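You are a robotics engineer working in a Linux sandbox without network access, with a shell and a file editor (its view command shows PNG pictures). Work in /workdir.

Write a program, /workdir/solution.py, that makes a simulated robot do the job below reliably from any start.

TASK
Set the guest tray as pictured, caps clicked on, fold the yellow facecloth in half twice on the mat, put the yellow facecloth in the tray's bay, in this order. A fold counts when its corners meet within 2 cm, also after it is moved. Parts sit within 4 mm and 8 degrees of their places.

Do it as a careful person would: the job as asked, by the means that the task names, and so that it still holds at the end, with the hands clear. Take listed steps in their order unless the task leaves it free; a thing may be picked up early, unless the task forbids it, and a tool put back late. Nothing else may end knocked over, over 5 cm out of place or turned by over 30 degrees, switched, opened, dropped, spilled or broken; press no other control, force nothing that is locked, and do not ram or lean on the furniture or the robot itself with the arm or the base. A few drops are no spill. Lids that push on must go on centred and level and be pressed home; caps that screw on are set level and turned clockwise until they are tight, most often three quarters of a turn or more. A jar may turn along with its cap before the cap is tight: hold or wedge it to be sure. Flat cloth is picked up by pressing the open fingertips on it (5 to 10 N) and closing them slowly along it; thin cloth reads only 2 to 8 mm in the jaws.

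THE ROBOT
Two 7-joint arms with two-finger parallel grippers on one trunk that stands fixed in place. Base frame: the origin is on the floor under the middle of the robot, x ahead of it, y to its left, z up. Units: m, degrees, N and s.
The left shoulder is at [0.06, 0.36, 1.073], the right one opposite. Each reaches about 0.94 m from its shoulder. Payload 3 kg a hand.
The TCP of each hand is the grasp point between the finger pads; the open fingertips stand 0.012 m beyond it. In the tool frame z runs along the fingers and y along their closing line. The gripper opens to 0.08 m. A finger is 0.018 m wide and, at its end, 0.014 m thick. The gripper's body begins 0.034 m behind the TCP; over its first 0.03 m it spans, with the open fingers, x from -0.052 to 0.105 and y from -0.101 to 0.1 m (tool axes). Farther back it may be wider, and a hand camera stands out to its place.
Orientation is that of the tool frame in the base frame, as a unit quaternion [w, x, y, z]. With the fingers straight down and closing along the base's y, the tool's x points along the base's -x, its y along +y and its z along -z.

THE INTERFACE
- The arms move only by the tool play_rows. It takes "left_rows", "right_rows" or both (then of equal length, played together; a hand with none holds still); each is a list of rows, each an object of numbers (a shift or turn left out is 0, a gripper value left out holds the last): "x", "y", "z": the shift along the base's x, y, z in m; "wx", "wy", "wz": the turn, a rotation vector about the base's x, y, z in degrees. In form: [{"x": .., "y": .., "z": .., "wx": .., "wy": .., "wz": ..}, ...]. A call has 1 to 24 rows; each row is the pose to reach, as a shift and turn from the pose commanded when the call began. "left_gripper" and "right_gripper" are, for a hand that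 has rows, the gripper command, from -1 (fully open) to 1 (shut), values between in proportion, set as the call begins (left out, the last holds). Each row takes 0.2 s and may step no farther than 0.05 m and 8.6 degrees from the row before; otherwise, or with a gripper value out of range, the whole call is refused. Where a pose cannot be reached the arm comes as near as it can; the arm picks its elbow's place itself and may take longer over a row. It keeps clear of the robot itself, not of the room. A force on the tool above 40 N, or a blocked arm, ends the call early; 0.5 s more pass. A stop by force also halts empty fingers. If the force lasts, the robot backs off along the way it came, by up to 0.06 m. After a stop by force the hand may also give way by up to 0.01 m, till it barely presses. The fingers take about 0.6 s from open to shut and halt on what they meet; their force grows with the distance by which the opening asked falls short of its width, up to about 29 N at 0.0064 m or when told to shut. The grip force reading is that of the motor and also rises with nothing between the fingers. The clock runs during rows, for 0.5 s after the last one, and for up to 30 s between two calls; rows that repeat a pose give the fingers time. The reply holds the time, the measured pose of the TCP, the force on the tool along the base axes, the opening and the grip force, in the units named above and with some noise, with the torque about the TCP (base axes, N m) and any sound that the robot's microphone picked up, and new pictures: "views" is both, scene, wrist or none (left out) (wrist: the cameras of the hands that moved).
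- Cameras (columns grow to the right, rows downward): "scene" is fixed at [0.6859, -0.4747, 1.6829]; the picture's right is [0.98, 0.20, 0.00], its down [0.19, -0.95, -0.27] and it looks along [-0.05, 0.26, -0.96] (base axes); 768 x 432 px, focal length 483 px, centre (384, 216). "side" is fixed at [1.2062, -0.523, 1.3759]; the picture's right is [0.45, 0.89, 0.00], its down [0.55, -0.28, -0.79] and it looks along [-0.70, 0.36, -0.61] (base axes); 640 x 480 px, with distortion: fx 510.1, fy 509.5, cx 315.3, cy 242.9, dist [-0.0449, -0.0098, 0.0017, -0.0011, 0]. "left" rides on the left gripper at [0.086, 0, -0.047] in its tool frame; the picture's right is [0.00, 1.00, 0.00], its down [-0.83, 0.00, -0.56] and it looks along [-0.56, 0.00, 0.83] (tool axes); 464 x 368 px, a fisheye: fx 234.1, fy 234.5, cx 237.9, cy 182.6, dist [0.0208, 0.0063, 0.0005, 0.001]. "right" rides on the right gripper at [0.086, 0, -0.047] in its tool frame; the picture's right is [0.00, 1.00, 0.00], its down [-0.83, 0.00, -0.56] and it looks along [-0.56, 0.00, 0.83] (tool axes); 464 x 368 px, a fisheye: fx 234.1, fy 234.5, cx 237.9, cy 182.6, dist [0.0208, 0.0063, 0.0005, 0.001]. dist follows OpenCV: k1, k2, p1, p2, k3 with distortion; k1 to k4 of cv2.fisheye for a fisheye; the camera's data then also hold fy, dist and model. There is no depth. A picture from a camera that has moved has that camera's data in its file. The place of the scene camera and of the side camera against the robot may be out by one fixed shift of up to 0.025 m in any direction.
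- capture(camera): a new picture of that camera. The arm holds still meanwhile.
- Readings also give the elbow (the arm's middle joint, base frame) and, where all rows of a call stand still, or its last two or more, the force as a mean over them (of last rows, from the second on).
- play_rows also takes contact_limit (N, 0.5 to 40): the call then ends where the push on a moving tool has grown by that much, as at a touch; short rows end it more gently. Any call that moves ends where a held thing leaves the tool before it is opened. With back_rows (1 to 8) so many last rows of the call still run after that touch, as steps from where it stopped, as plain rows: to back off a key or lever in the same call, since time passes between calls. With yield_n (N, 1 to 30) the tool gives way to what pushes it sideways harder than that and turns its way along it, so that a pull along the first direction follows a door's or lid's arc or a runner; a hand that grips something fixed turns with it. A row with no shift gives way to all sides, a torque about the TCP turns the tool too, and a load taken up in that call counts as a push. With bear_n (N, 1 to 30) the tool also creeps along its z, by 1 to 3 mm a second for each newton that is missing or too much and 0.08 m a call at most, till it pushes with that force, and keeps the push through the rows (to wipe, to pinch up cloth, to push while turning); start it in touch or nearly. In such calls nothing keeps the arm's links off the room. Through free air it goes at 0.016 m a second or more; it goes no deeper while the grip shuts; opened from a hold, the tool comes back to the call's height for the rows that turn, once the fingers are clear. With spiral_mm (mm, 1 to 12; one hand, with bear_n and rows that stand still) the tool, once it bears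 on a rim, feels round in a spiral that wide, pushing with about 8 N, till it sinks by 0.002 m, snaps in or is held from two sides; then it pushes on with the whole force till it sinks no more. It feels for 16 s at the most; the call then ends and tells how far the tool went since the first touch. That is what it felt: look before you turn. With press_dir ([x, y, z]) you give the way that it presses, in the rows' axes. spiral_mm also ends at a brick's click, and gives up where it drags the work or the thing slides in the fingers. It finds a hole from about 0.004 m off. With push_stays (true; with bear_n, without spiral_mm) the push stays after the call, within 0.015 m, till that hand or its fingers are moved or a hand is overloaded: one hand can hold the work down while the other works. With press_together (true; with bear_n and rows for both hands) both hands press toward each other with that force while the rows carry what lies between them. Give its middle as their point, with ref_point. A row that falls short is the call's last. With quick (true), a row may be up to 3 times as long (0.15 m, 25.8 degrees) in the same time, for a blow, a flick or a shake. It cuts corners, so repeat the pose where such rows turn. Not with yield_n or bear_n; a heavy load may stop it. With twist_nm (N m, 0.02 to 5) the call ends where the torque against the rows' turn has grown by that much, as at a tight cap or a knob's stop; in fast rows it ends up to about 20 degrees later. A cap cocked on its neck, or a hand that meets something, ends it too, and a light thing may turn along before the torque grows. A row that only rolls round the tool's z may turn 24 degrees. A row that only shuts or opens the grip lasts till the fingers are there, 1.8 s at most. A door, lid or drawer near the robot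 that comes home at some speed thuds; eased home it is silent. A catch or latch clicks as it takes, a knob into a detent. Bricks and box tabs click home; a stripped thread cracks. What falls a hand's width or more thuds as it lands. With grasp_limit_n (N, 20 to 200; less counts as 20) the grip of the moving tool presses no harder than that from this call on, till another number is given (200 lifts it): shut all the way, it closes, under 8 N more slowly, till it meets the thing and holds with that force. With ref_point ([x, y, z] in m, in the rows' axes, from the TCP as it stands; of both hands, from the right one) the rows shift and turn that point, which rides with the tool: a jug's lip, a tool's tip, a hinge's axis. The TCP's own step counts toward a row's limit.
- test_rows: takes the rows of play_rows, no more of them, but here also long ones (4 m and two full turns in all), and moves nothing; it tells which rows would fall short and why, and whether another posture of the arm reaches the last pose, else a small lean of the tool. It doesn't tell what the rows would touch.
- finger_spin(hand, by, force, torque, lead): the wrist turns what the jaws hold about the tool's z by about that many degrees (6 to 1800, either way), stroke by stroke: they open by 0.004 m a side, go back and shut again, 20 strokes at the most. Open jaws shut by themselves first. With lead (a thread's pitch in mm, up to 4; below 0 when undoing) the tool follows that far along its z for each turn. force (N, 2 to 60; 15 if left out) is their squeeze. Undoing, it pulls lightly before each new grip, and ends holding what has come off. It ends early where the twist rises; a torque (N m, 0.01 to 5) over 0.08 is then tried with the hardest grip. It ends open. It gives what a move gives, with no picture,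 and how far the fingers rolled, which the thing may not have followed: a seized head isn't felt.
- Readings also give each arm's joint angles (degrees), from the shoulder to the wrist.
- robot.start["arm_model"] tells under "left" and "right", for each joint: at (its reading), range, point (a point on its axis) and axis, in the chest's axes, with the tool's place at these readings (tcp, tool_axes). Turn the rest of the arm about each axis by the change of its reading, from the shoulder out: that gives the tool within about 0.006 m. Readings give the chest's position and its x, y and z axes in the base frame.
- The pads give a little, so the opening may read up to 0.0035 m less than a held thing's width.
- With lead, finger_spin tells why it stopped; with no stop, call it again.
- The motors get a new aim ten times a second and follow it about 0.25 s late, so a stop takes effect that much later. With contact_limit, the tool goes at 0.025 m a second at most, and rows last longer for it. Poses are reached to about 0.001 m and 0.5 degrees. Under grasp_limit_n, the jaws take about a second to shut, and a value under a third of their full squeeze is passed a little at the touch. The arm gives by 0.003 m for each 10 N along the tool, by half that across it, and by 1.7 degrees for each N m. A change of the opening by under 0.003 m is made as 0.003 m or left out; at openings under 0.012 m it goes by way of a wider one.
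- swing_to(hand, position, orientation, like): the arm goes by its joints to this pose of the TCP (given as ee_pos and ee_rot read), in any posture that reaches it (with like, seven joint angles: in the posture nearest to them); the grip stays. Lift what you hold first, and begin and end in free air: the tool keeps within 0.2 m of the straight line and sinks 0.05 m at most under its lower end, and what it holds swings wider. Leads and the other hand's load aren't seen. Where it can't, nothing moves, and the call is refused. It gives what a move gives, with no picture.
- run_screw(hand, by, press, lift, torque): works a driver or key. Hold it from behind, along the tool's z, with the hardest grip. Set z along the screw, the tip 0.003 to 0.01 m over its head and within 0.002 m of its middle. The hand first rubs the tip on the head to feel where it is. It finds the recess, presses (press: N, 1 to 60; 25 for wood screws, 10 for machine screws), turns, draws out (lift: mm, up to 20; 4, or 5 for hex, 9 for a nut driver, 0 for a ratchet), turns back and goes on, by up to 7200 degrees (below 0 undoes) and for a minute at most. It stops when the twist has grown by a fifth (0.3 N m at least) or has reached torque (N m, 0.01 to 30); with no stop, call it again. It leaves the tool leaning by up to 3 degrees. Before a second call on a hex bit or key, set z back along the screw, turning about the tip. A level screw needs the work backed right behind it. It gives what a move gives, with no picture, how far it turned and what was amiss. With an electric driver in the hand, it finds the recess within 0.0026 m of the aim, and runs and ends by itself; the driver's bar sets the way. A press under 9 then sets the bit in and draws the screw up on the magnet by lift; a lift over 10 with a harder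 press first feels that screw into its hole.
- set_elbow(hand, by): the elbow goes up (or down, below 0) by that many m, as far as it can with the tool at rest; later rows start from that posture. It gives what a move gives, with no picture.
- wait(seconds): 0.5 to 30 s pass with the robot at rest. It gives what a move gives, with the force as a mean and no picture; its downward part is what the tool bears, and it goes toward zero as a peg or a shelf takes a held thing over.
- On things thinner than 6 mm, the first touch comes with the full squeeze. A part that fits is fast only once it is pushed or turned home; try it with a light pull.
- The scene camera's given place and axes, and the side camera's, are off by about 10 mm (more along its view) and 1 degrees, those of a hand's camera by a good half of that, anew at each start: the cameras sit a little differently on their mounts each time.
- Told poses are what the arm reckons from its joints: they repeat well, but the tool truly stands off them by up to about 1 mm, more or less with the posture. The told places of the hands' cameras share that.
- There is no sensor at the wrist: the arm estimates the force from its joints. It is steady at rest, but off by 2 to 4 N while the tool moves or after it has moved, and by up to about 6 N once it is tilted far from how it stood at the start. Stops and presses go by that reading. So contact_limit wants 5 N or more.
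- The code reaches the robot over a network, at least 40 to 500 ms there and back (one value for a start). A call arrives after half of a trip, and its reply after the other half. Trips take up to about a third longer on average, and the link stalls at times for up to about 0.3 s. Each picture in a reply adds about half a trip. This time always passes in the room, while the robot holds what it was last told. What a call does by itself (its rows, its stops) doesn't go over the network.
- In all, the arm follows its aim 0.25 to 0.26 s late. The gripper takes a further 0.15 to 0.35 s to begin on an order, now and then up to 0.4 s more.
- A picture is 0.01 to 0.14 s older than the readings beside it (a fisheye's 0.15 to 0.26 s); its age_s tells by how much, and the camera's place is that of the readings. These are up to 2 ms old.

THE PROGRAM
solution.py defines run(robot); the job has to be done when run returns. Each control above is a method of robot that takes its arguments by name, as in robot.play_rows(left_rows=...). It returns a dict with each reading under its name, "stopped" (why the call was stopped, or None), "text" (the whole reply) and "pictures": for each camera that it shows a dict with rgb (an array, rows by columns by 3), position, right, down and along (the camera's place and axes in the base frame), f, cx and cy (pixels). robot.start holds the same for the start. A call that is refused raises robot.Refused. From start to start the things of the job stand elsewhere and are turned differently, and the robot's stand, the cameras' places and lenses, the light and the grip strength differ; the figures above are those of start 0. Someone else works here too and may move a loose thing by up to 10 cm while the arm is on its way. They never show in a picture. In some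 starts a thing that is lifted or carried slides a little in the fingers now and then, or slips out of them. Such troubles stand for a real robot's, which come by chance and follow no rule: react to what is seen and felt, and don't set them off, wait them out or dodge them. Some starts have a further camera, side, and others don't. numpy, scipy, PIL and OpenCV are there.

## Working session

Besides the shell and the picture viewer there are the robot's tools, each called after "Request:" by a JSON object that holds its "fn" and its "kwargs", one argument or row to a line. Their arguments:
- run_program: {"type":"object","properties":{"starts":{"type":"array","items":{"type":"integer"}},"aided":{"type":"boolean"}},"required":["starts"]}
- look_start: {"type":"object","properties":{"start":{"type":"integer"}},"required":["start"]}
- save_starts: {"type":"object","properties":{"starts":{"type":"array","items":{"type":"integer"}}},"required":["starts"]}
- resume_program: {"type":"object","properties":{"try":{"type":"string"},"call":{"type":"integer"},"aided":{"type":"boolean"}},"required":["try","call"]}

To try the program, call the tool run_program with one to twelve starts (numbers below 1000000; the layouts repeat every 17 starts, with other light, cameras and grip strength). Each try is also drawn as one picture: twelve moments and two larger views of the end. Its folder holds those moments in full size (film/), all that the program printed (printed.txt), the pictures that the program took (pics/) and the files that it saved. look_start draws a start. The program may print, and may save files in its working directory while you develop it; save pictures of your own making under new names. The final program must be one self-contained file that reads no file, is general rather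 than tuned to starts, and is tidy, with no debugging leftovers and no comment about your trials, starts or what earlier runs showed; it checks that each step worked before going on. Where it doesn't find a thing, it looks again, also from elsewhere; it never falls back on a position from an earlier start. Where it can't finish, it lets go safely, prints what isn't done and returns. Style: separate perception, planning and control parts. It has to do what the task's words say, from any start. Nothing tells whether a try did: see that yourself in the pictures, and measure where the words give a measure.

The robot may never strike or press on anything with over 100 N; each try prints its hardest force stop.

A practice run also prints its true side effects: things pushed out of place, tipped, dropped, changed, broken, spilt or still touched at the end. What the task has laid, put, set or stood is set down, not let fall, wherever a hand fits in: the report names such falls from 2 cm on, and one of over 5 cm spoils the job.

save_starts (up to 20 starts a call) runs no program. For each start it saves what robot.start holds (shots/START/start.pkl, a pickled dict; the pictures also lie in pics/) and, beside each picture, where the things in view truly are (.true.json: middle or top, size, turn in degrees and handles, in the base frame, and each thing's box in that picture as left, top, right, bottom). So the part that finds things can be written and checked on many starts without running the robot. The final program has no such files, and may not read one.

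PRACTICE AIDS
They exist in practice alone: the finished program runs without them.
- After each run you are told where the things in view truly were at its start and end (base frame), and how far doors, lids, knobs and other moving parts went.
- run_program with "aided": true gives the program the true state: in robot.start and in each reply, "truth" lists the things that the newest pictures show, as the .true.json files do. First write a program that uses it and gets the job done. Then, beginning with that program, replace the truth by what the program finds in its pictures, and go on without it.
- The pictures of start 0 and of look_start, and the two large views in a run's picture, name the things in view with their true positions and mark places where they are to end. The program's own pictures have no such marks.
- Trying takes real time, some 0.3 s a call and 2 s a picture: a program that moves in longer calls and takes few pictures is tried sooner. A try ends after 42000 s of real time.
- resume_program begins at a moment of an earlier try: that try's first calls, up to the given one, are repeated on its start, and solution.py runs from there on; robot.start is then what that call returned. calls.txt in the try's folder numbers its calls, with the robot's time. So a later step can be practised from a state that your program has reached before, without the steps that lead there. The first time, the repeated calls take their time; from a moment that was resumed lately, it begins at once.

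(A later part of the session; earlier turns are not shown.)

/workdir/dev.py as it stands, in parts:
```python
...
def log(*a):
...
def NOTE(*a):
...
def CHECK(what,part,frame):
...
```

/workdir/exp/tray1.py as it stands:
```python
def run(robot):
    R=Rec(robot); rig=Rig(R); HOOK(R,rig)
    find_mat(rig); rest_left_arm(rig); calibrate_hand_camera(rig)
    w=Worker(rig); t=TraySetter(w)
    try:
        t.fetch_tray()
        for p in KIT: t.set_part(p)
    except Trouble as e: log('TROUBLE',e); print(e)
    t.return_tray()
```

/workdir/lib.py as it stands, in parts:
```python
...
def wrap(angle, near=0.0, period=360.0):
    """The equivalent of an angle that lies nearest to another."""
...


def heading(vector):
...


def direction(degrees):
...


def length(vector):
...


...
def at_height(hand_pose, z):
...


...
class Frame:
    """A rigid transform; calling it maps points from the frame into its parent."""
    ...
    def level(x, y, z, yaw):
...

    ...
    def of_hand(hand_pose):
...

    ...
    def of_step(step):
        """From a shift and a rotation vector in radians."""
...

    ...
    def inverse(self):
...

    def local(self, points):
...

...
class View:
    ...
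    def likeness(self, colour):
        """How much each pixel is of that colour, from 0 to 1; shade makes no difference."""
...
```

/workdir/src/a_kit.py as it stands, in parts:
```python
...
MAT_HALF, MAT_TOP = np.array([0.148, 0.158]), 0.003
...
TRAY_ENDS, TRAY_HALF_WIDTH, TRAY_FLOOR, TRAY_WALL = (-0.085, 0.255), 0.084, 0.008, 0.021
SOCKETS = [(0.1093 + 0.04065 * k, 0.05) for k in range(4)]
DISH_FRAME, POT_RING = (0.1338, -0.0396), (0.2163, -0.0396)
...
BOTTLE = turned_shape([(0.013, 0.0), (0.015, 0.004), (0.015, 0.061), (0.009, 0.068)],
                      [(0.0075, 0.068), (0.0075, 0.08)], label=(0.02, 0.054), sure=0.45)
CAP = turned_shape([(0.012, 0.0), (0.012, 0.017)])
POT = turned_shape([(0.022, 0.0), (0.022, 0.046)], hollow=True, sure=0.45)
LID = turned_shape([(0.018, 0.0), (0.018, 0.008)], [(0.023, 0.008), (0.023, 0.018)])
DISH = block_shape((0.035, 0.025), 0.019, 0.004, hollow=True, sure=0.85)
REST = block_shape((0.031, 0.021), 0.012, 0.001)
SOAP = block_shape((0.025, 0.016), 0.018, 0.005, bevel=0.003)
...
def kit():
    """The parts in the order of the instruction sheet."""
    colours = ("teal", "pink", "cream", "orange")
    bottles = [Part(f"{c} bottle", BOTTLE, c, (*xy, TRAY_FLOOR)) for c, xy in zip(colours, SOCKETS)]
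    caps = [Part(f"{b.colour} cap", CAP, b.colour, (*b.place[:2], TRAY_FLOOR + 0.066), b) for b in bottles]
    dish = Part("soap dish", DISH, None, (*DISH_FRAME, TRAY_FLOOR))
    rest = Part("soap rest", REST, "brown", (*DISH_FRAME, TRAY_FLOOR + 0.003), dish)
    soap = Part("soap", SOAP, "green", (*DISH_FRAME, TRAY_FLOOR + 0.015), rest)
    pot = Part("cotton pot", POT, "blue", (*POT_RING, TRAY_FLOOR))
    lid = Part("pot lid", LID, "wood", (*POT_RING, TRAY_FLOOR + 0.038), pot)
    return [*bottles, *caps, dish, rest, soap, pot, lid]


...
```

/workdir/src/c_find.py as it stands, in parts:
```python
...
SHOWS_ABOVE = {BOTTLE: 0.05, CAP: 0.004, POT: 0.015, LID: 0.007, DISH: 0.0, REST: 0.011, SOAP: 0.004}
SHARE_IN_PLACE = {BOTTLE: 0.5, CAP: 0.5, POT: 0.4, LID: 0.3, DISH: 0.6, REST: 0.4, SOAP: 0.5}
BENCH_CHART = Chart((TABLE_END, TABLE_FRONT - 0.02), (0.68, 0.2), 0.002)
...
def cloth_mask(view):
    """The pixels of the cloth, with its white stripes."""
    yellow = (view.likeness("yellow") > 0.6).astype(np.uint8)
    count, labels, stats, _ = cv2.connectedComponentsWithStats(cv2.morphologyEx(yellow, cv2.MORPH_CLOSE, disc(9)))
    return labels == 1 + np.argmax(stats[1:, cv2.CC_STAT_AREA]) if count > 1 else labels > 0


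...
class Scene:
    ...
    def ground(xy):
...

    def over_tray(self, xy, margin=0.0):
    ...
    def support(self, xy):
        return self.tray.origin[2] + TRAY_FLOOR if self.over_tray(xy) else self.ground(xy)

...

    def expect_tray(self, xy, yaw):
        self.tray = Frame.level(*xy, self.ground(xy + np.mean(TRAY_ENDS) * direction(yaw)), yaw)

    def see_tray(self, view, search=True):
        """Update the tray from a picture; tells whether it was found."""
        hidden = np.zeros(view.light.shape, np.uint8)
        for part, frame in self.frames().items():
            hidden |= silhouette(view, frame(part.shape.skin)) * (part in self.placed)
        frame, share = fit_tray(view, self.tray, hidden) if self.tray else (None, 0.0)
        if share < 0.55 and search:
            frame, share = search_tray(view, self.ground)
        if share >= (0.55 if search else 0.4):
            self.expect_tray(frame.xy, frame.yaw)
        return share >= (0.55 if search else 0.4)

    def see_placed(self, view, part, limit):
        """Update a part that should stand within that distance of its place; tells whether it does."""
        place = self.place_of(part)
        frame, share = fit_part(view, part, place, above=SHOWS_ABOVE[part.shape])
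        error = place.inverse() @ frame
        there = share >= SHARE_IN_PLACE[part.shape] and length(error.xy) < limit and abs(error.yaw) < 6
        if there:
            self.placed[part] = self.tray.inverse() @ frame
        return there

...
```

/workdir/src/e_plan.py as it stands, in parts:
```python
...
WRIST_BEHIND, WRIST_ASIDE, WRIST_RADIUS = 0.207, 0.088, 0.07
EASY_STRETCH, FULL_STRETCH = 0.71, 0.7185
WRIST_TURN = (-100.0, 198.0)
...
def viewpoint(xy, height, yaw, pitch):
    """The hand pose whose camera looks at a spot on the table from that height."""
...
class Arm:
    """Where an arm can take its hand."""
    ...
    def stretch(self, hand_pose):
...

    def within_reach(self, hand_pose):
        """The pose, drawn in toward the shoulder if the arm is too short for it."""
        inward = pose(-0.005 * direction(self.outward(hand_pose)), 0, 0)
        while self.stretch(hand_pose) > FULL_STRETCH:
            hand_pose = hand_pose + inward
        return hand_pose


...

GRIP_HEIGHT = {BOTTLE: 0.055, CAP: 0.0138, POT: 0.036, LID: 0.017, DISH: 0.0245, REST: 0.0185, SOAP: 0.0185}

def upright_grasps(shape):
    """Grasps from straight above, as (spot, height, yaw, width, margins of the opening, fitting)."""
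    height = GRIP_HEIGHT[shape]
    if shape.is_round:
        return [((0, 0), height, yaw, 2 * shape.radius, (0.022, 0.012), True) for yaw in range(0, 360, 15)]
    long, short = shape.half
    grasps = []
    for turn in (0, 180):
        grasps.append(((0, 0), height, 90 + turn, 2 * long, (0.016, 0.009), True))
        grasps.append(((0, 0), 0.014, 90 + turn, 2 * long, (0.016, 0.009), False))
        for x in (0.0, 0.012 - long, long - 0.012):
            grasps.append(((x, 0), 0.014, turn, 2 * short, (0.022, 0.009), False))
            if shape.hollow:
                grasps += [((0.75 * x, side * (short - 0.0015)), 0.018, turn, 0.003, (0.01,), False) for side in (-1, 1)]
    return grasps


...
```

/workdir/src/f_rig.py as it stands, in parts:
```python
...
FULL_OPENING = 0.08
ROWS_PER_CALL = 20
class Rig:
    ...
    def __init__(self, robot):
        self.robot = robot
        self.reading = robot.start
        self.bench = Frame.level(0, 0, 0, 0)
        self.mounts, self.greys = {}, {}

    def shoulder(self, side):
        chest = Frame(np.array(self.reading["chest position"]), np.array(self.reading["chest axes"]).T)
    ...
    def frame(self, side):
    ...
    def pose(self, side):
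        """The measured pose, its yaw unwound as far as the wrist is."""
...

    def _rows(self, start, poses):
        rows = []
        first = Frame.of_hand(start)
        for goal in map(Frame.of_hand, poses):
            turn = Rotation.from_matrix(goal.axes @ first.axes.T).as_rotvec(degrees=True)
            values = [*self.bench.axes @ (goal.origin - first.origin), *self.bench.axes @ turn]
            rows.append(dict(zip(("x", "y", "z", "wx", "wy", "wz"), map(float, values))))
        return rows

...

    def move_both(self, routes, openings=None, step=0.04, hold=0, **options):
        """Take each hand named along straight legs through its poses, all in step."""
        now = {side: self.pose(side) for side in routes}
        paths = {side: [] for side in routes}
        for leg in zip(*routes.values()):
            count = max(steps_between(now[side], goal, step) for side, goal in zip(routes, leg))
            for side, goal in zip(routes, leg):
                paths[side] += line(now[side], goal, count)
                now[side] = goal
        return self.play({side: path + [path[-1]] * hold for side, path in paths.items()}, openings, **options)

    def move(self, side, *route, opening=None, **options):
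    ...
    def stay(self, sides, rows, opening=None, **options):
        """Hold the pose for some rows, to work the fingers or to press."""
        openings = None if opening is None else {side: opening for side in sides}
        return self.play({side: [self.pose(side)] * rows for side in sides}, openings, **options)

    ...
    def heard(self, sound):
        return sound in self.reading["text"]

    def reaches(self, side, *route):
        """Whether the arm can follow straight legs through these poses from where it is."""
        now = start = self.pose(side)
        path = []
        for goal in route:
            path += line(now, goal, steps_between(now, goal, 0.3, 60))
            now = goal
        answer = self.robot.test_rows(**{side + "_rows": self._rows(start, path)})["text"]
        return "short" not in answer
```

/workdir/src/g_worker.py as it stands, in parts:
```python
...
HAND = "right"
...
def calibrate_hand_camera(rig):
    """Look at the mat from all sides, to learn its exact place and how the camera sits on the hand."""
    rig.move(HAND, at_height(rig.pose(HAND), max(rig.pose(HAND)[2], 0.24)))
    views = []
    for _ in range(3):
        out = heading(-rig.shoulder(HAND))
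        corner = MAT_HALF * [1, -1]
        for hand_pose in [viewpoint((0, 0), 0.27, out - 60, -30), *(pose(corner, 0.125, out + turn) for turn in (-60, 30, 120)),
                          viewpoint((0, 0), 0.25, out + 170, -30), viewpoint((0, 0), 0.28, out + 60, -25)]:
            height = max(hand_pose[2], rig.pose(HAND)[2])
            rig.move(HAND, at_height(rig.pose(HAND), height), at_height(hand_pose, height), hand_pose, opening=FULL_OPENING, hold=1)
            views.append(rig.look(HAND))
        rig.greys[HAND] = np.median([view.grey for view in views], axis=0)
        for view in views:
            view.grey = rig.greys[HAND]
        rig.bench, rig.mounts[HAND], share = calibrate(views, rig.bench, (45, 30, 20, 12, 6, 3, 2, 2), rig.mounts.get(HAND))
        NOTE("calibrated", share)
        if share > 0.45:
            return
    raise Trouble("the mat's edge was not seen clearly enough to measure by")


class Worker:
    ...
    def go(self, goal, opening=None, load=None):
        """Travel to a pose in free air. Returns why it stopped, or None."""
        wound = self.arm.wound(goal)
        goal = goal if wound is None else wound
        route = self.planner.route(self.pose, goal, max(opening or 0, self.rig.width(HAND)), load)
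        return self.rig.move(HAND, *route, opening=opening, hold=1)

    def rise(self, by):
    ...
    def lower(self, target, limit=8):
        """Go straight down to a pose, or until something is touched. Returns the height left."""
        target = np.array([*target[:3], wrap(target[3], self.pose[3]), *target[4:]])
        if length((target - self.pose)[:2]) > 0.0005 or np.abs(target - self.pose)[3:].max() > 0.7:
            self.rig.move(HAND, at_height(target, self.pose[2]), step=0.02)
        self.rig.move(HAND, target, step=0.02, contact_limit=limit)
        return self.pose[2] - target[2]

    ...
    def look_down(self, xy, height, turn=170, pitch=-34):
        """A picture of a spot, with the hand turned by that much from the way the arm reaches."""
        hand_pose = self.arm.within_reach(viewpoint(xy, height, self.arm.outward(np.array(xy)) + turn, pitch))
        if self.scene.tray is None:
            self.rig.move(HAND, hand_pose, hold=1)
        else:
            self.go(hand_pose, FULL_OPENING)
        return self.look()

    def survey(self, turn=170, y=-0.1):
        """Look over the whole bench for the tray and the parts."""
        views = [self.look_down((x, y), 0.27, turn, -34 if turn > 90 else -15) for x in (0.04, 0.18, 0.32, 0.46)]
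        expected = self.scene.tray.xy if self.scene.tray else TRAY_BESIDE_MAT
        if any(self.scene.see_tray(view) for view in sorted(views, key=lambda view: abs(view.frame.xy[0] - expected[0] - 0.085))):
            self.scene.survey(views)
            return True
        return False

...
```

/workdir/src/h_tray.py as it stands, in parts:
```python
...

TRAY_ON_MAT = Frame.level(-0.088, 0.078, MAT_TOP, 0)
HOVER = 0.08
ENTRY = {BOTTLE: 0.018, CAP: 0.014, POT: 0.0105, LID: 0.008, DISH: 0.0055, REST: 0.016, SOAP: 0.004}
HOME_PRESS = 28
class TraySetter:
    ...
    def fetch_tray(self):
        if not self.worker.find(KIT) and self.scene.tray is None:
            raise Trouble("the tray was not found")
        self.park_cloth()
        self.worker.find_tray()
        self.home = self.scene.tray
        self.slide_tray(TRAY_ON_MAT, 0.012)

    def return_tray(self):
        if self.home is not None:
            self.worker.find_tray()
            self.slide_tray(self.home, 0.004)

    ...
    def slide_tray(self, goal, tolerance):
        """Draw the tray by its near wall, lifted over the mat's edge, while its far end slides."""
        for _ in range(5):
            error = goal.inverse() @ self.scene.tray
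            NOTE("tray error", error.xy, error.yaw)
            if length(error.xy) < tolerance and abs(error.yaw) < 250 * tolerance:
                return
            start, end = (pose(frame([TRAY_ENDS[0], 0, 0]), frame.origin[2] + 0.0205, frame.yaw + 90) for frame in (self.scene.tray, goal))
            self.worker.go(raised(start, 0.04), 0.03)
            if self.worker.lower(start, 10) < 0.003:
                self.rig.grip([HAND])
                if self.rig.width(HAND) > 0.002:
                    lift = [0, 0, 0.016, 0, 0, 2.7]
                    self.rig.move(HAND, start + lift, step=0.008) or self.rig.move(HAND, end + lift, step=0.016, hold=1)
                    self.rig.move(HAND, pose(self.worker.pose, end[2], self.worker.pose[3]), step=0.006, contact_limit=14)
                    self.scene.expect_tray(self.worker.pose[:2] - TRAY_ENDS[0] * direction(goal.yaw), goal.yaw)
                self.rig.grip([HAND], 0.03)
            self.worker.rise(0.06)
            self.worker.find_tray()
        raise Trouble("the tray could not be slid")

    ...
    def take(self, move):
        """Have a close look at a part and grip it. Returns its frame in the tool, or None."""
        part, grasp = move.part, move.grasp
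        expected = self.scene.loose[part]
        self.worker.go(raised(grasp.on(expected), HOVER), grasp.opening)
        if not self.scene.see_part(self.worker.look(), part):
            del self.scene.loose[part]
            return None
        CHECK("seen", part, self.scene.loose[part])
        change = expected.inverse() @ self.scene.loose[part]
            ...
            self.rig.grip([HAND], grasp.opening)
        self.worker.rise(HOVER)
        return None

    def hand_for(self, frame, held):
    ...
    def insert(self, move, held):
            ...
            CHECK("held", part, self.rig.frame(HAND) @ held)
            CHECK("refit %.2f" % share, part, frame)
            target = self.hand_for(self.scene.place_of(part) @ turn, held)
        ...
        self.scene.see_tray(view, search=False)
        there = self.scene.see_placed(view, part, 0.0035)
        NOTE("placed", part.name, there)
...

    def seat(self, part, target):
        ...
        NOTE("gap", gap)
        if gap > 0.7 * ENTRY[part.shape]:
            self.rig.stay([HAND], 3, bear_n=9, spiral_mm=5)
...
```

View /workdir/v/a.png

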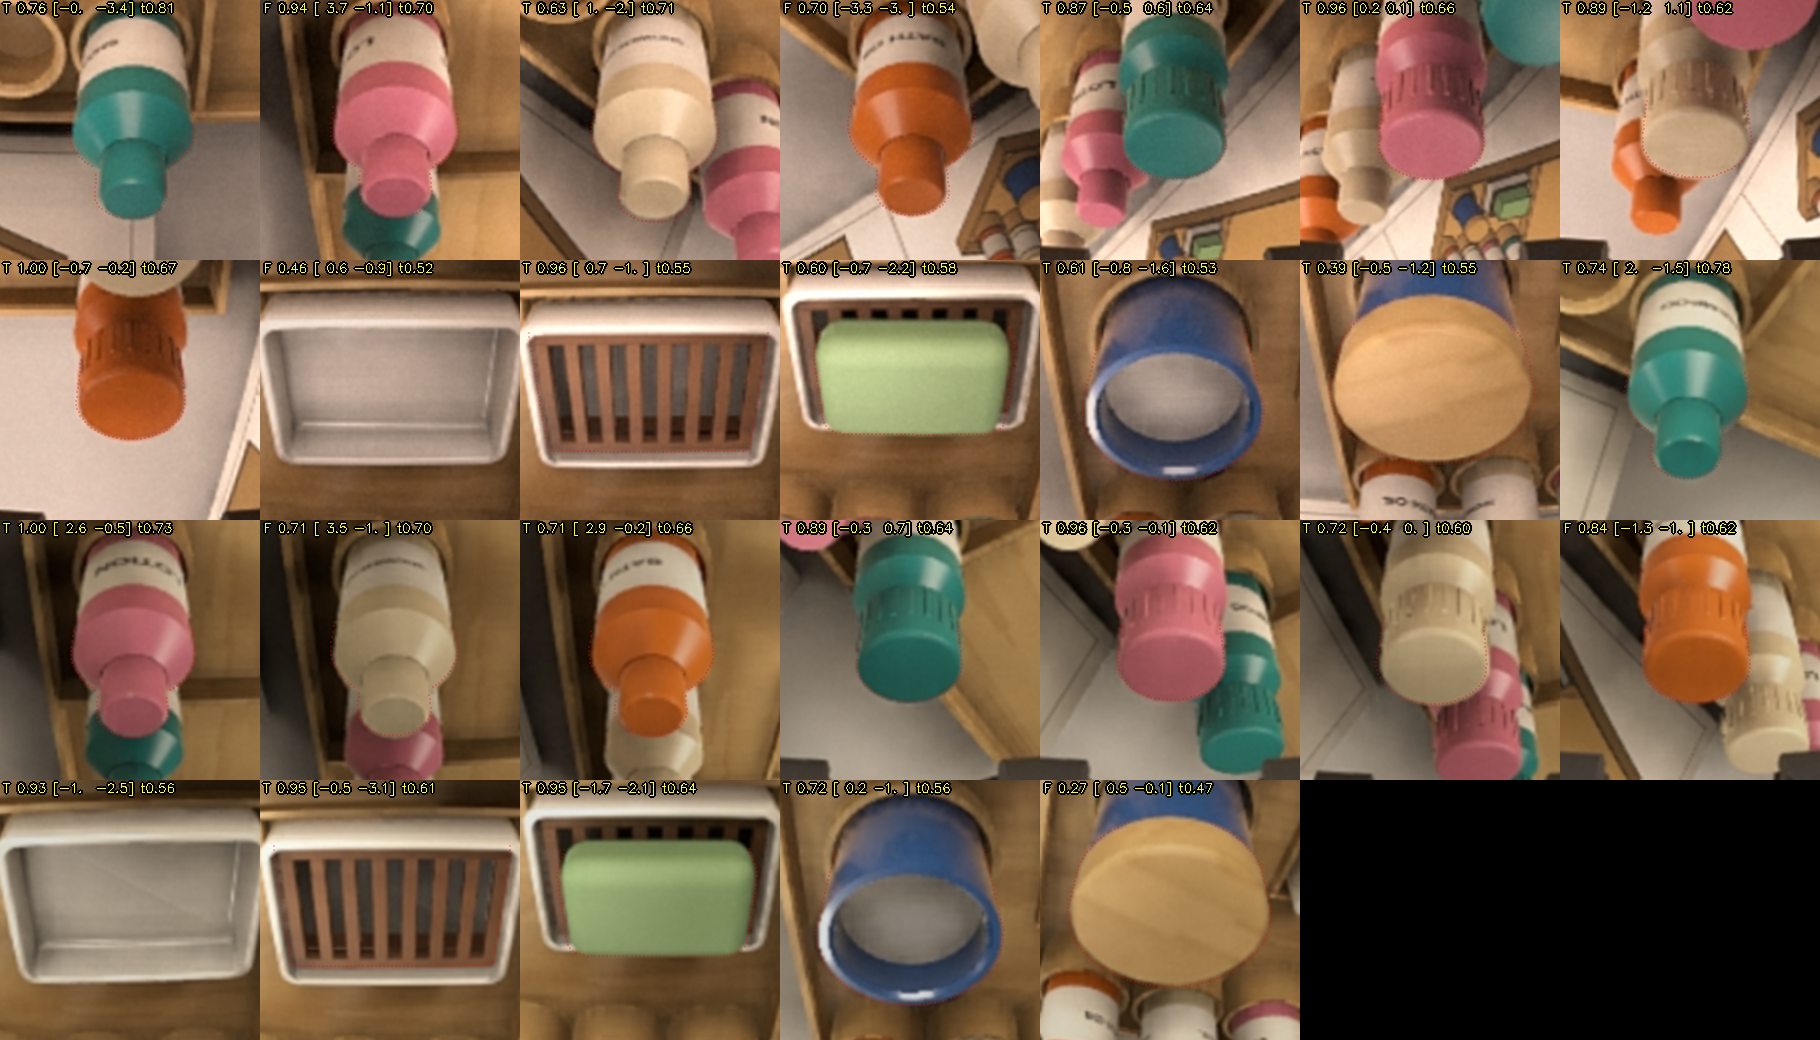

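```bash
cd /workdir
python - <<'E'
def sub(f,*pairs):
    s=open(f).read()
    for a,b in zip(pairs[::2],pairs[1::2]):
        assert a in s,(f,a); s=s.replace(a,b)
    open(f,'w').write(s)
open('/workdir/ed.py','w').write('''def sub(f,*pairs):
    f='/workdir/src/'+f if '/' not in f else f
    s=open(f).read()
    for a,b in zip(pairs[::2],pairs[1::2]):
        assert a in s,(f,a); s=s.replace(a,b)
    open(f,'w').write(s)
def between(f,a,b,new):
    f='/workdir/src/'+f if '/' not in f else f
    s=open(f).read(); i=s.index(a); j=s.index(b,i+1) if b else len(s)
    open(f,'w').write(s[:i]+new+s[j:])
''')
E
python - <<'E'
from ed import *
sub('a_kit.py','TRAY_FLOOR + 0.066','TRAY_FLOOR + 0.068','TRAY_FLOOR + 0.003), dish','TRAY_FLOOR + 0.004), dish','TRAY_FLOOR + 0.015), rest','TRAY_FLOOR + 0.016), rest','TRAY_FLOOR + 0.038','TRAY_FLOOR + 0.039',
 "SOCKETS = [","TRAY_FEET = (-0.06, 0.235)\nSOCKETS = [")
between('c_find.py','    def expect_tray','    def see_tray','''    def expect_tray(self, xy, yaw):
        """Stand the tray on its feet there; with one end on the mat it slopes a little."""
        near, far = (self.ground(xy + x * direction(yaw)) for x in TRAY_FEET)
        slope = (far - near) / (TRAY_FEET[1] - TRAY_FEET[0])
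        self.tray = Frame.level(*xy, near - slope * TRAY_FEET[0], yaw) @ Frame.of_step([0, 0, 0, 0, -slope, 0])

''')
sub('c_find.py','view.likeness("yellow") > 0.6','view.likeness("yellow") > 0.82',
 'return self.tray.origin[2] + TRAY_FLOOR if self.over_tray(xy) else self.ground(xy)','return TRAY_FLOOR - self.tray.local([*xy, 0])[2] if self.over_tray(xy) else self.ground(xy)',
 'LID: 0.3, DISH: 0.6','LID: 0.18, DISH: 0.45',
 "        there = share >=","        NOTE('see_placed', part.name, share, error.xy, error.yaw)\n        there = share >=")
sub('e_plan.py','CAP: 0.0138','CAP: 0.0165','(0, 0), 0.014, 90','(0, 0), 0.0155, 90','(x, 0), 0.014,','(x, 0), 0.0155,',
 'EASY_STRETCH, FULL_STRETCH = 0.71, 0.7185','LEAST_STRETCH, EASY_STRETCH, FULL_STRETCH = 0.38, 0.71, 0.7185',
 '''    def within_reach(self''','''    def looking_at(self, xy, height, turn, pitch):
        """A viewpoint with the hand turned by that much from outward, or less if that would cramp the arm."""
        for turn in np.linspace(turn, 0, 10):
            hand_pose = viewpoint(xy, height, self.outward(np.array(xy)) + turn, pitch)
            if self.stretch(hand_pose) > LEAST_STRETCH:
                break
        return self.within_reach(hand_pose)

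    def within_reach(self''')
sub('f_rig.py','        self.mounts, self.greys = {}, {}\n','        self.mounts, self.greys = {}, {}\n        self._aims = {}\n')
between('f_rig.py','    def _rows(self','    def move_both','''    def _aim(self, side):
        """The frame that the hand was last told to take, in the bench frame."""
        return self.bench.inverse() @ self._aims[side] if side in self._aims else self.frame(side)

    def _rows(self, side, poses):
        rows, first = [], self._aim(side)
        for goal in map(Frame.of_hand, poses):
            turn = Rotation.from_matrix(goal.axes @ first.axes.T).as_rotvec(degrees=True)
            values = [*self.bench.axes @ (goal.origin - first.origin), *self.bench.axes @ turn]
            rows.append(dict(zip(("x", "y", "z", "wx", "wy", "wz"), map(float, values))))
        return rows

    def _call(self, paths, **arguments):
        """One call of rows; a hand that ends far from its aim is reckoned from where it stands."""
        self.reading = self.robot.play_rows(**{side + "_rows": self._rows(side, path) for side, path in paths.items()}, **arguments)
        stopped = self.reading["stopped"] or ("out of reach" if "out of reach" in self.reading["text"] else None)
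        for side, path in paths.items():
            aim = Frame.of_hand(path[-1])
            miss = aim.inverse() @ self.frame(side)
            MISS(side, self.frame(side).origin - aim.origin, np.degrees(Rotation.from_matrix(miss.axes).as_rotvec()))
            self._aims[side] = self.bench @ aim
            if stopped or length(miss.origin) > 0.0025 or Rotation.from_matrix(miss.axes).magnitude() > 0.025:
                del self._aims[side]
        return stopped

    def play(self, paths, openings=None, **options):
        """Run a list of poses for each hand named, one pose a row. Returns why it stopped, or None."""
        count = len(next(iter(paths.values())))
        size = int(np.ceil(count / np.ceil(count / ROWS_PER_CALL)))
        grips = {side + "_gripper": float(np.clip(1 - 2 * opening / FULL_OPENING, -1, 1)) for side, opening in (openings or {}).items()}
        for first in range(0, count, size):
            if stopped := self._call({side: path[first:first + size] for side, path in paths.items()}, **grips, **options):
                return stopped
        return None

''')
sub('f_rig.py','self.play({side: [self.pose(side)] * rows for side in sides}','self.play({side: [self._aim(side).hand_pose(0)] * rows for side in sides}',
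 'return sound in self.reading["text"]','return any(sound in entry for entry in self.reading["text"].splitlines() if entry.startswith("heard"))')
between('f_rig.py','    def reaches(self',None,'''    def is_twisted(self, side):
        """Whether the arm has drifted out of its natural, elbow-up posture."""
        joints = self.reading[side + "_joint angles"]
        return abs(joints[2]) > 55 or abs(joints[4]) > 120

    def untwist(self, side):
        """Rise into free air and swing back to the natural posture."""
        now = self.pose(side)
        self.move(side, at_height(now, max(now[2], 0.2)))
        outward = heading(now[:2] - self.shoulder(side)[:2])
        yaw = wrap(now[3], outward + 50)
        goal = self.bench @ Frame.of_hand(pose(self.shoulder(side)[:2] + 0.55 * direction(outward), 0.25, yaw))
        x, y, z, w = Rotation.from_matrix(goal.axes).as_quat()
        like = [wrap(outward + self.bench.yaw), 10, 0, 120, 0, 50, outward - yaw]
        try:
            self.reading = self.robot.swing_to(hand=side, position=goal.origin.tolist(), orientation=[w, x, y, z], like=like)
            self._aims.pop(side, None)
        except self.robot.Refused as refusal:
            NOTE("refused", refusal)
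''')
sub('g_worker.py','''        out = heading(-rig.shoulder(HAND))
        corner = MAT_HALF * [1, -1]
        for hand_pose in [viewpoint((0, 0), 0.27, out - 60, -30), *(pose(corner, 0.125, out + turn) for turn in (-60, 30, 120)),
                          viewpoint((0, 0), 0.25, out + 170, -30), viewpoint((0, 0), 0.28, out + 60, -25)]:
''','''        arm, corner = Arm(rig.shoulder(HAND)), MAT_HALF * [1, -1]
        for hand_pose in [arm.looking_at((0, 0), 0.27, -60, -30),
                          *(pose(corner, 0.125, arm.outward(corner) + turn) for turn in (-40, 50, 140)),
                          arm.looking_at((0.06, 0), 0.25, 170, -25), arm.looking_at((0, 0), 0.28, 50, -25)]:
''','hand_pose = self.arm.within_reach(viewpoint(xy, height, self.arm.outward(np.array(xy)) + turn, pitch))','hand_pose = self.arm.looking_at(xy, height, turn, pitch)',
'''        wound = self.arm.wound(goal)
''','''        if load is None and self.rig.is_twisted(HAND):
            self.rig.untwist(HAND)
        wound = self.arm.wound(goal)
''','for x in (0.04, 0.18, 0.32, 0.46)','for x in (0.08, 0.2, 0.33, 0.46)',
'''        if length((target - self.pose)[:2]) > 0.0005 or np.abs(target - self.pose)[3:].max() > 0.7:''','''        if length((target - self.pose)[:2]) > 0.002 or np.abs(target - self.pose)[3:].max() > 1.5:''')
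sub('h_tray.py','Frame.level(-0.088, 0.078, MAT_TOP, 0)','Frame.level(-0.068, 0.078, MAT_TOP, 0)','self.slide_tray(TRAY_ON_MAT, 0.012)','self.slide_tray(TRAY_ON_MAT, 0.012)',
 'self.slide_tray(self.home, 0.004)','self.slide_tray(self.home, 0.008)','abs(error.yaw) < 250 * tolerance','abs(error.yaw) < 300 * tolerance',
 'self.rig.move(HAND, end + lift, step=0.016, hold=1)','self.rig.move(HAND, end + lift, step=0.02, contact_limit=20)',
 '        self.worker.rise(0.06)\n\n    def set_aside','        self.worker.rise(HOVER)\n\n    def set_aside',
 'self.scene.see_placed(view, part, 0.0035)','self.scene.see_placed(view, part, 0.0045)',
 '''            CHECK("refit %.2f" % share, part, frame)''','''            CHECK("refit %.2f %s" % (share, np.round(((self.rig.frame(HAND) @ held).inverse() @ frame).origin * 1000, 1)), part, frame)''',
 'ENTRY = {BOTTLE: 0.018, CAP: 0.014, POT: 0.0105, LID: 0.008, DISH: 0.0055, REST: 0.016, SOAP: 0.004}','ENTRY = {BOTTLE: 0.018, CAP: 0.012, POT: 0.0105, LID: 0.007, DISH: 0.0055, REST: 0.015, SOAP: 0.004}\nSEATED = {BOTTLE: 0.006, CAP: 0.007, POT: 0.004, LID: 0.0035, DISH: 0.002, REST: 0.0105, SOAP: 0.003}',
 'gap > 0.7 * ENTRY[part.shape]','gap > SEATED[part.shape]')
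s=open('dev.py').read()+'''
def MISS(side,d,r): log('    miss',side[0],np.round(d*1000,1),np.round(r,1))
'''
open('dev.py','w').write(s)
sub('/workdir/exp/tray1.py','    t.return_tray()','    try: t.return_tray()\n    except Trouble as e: log("TROUBLE",e); print(e)')
E
python build.py exp/tray1.py && python -c "import solution"
```

```text
(no output)
```

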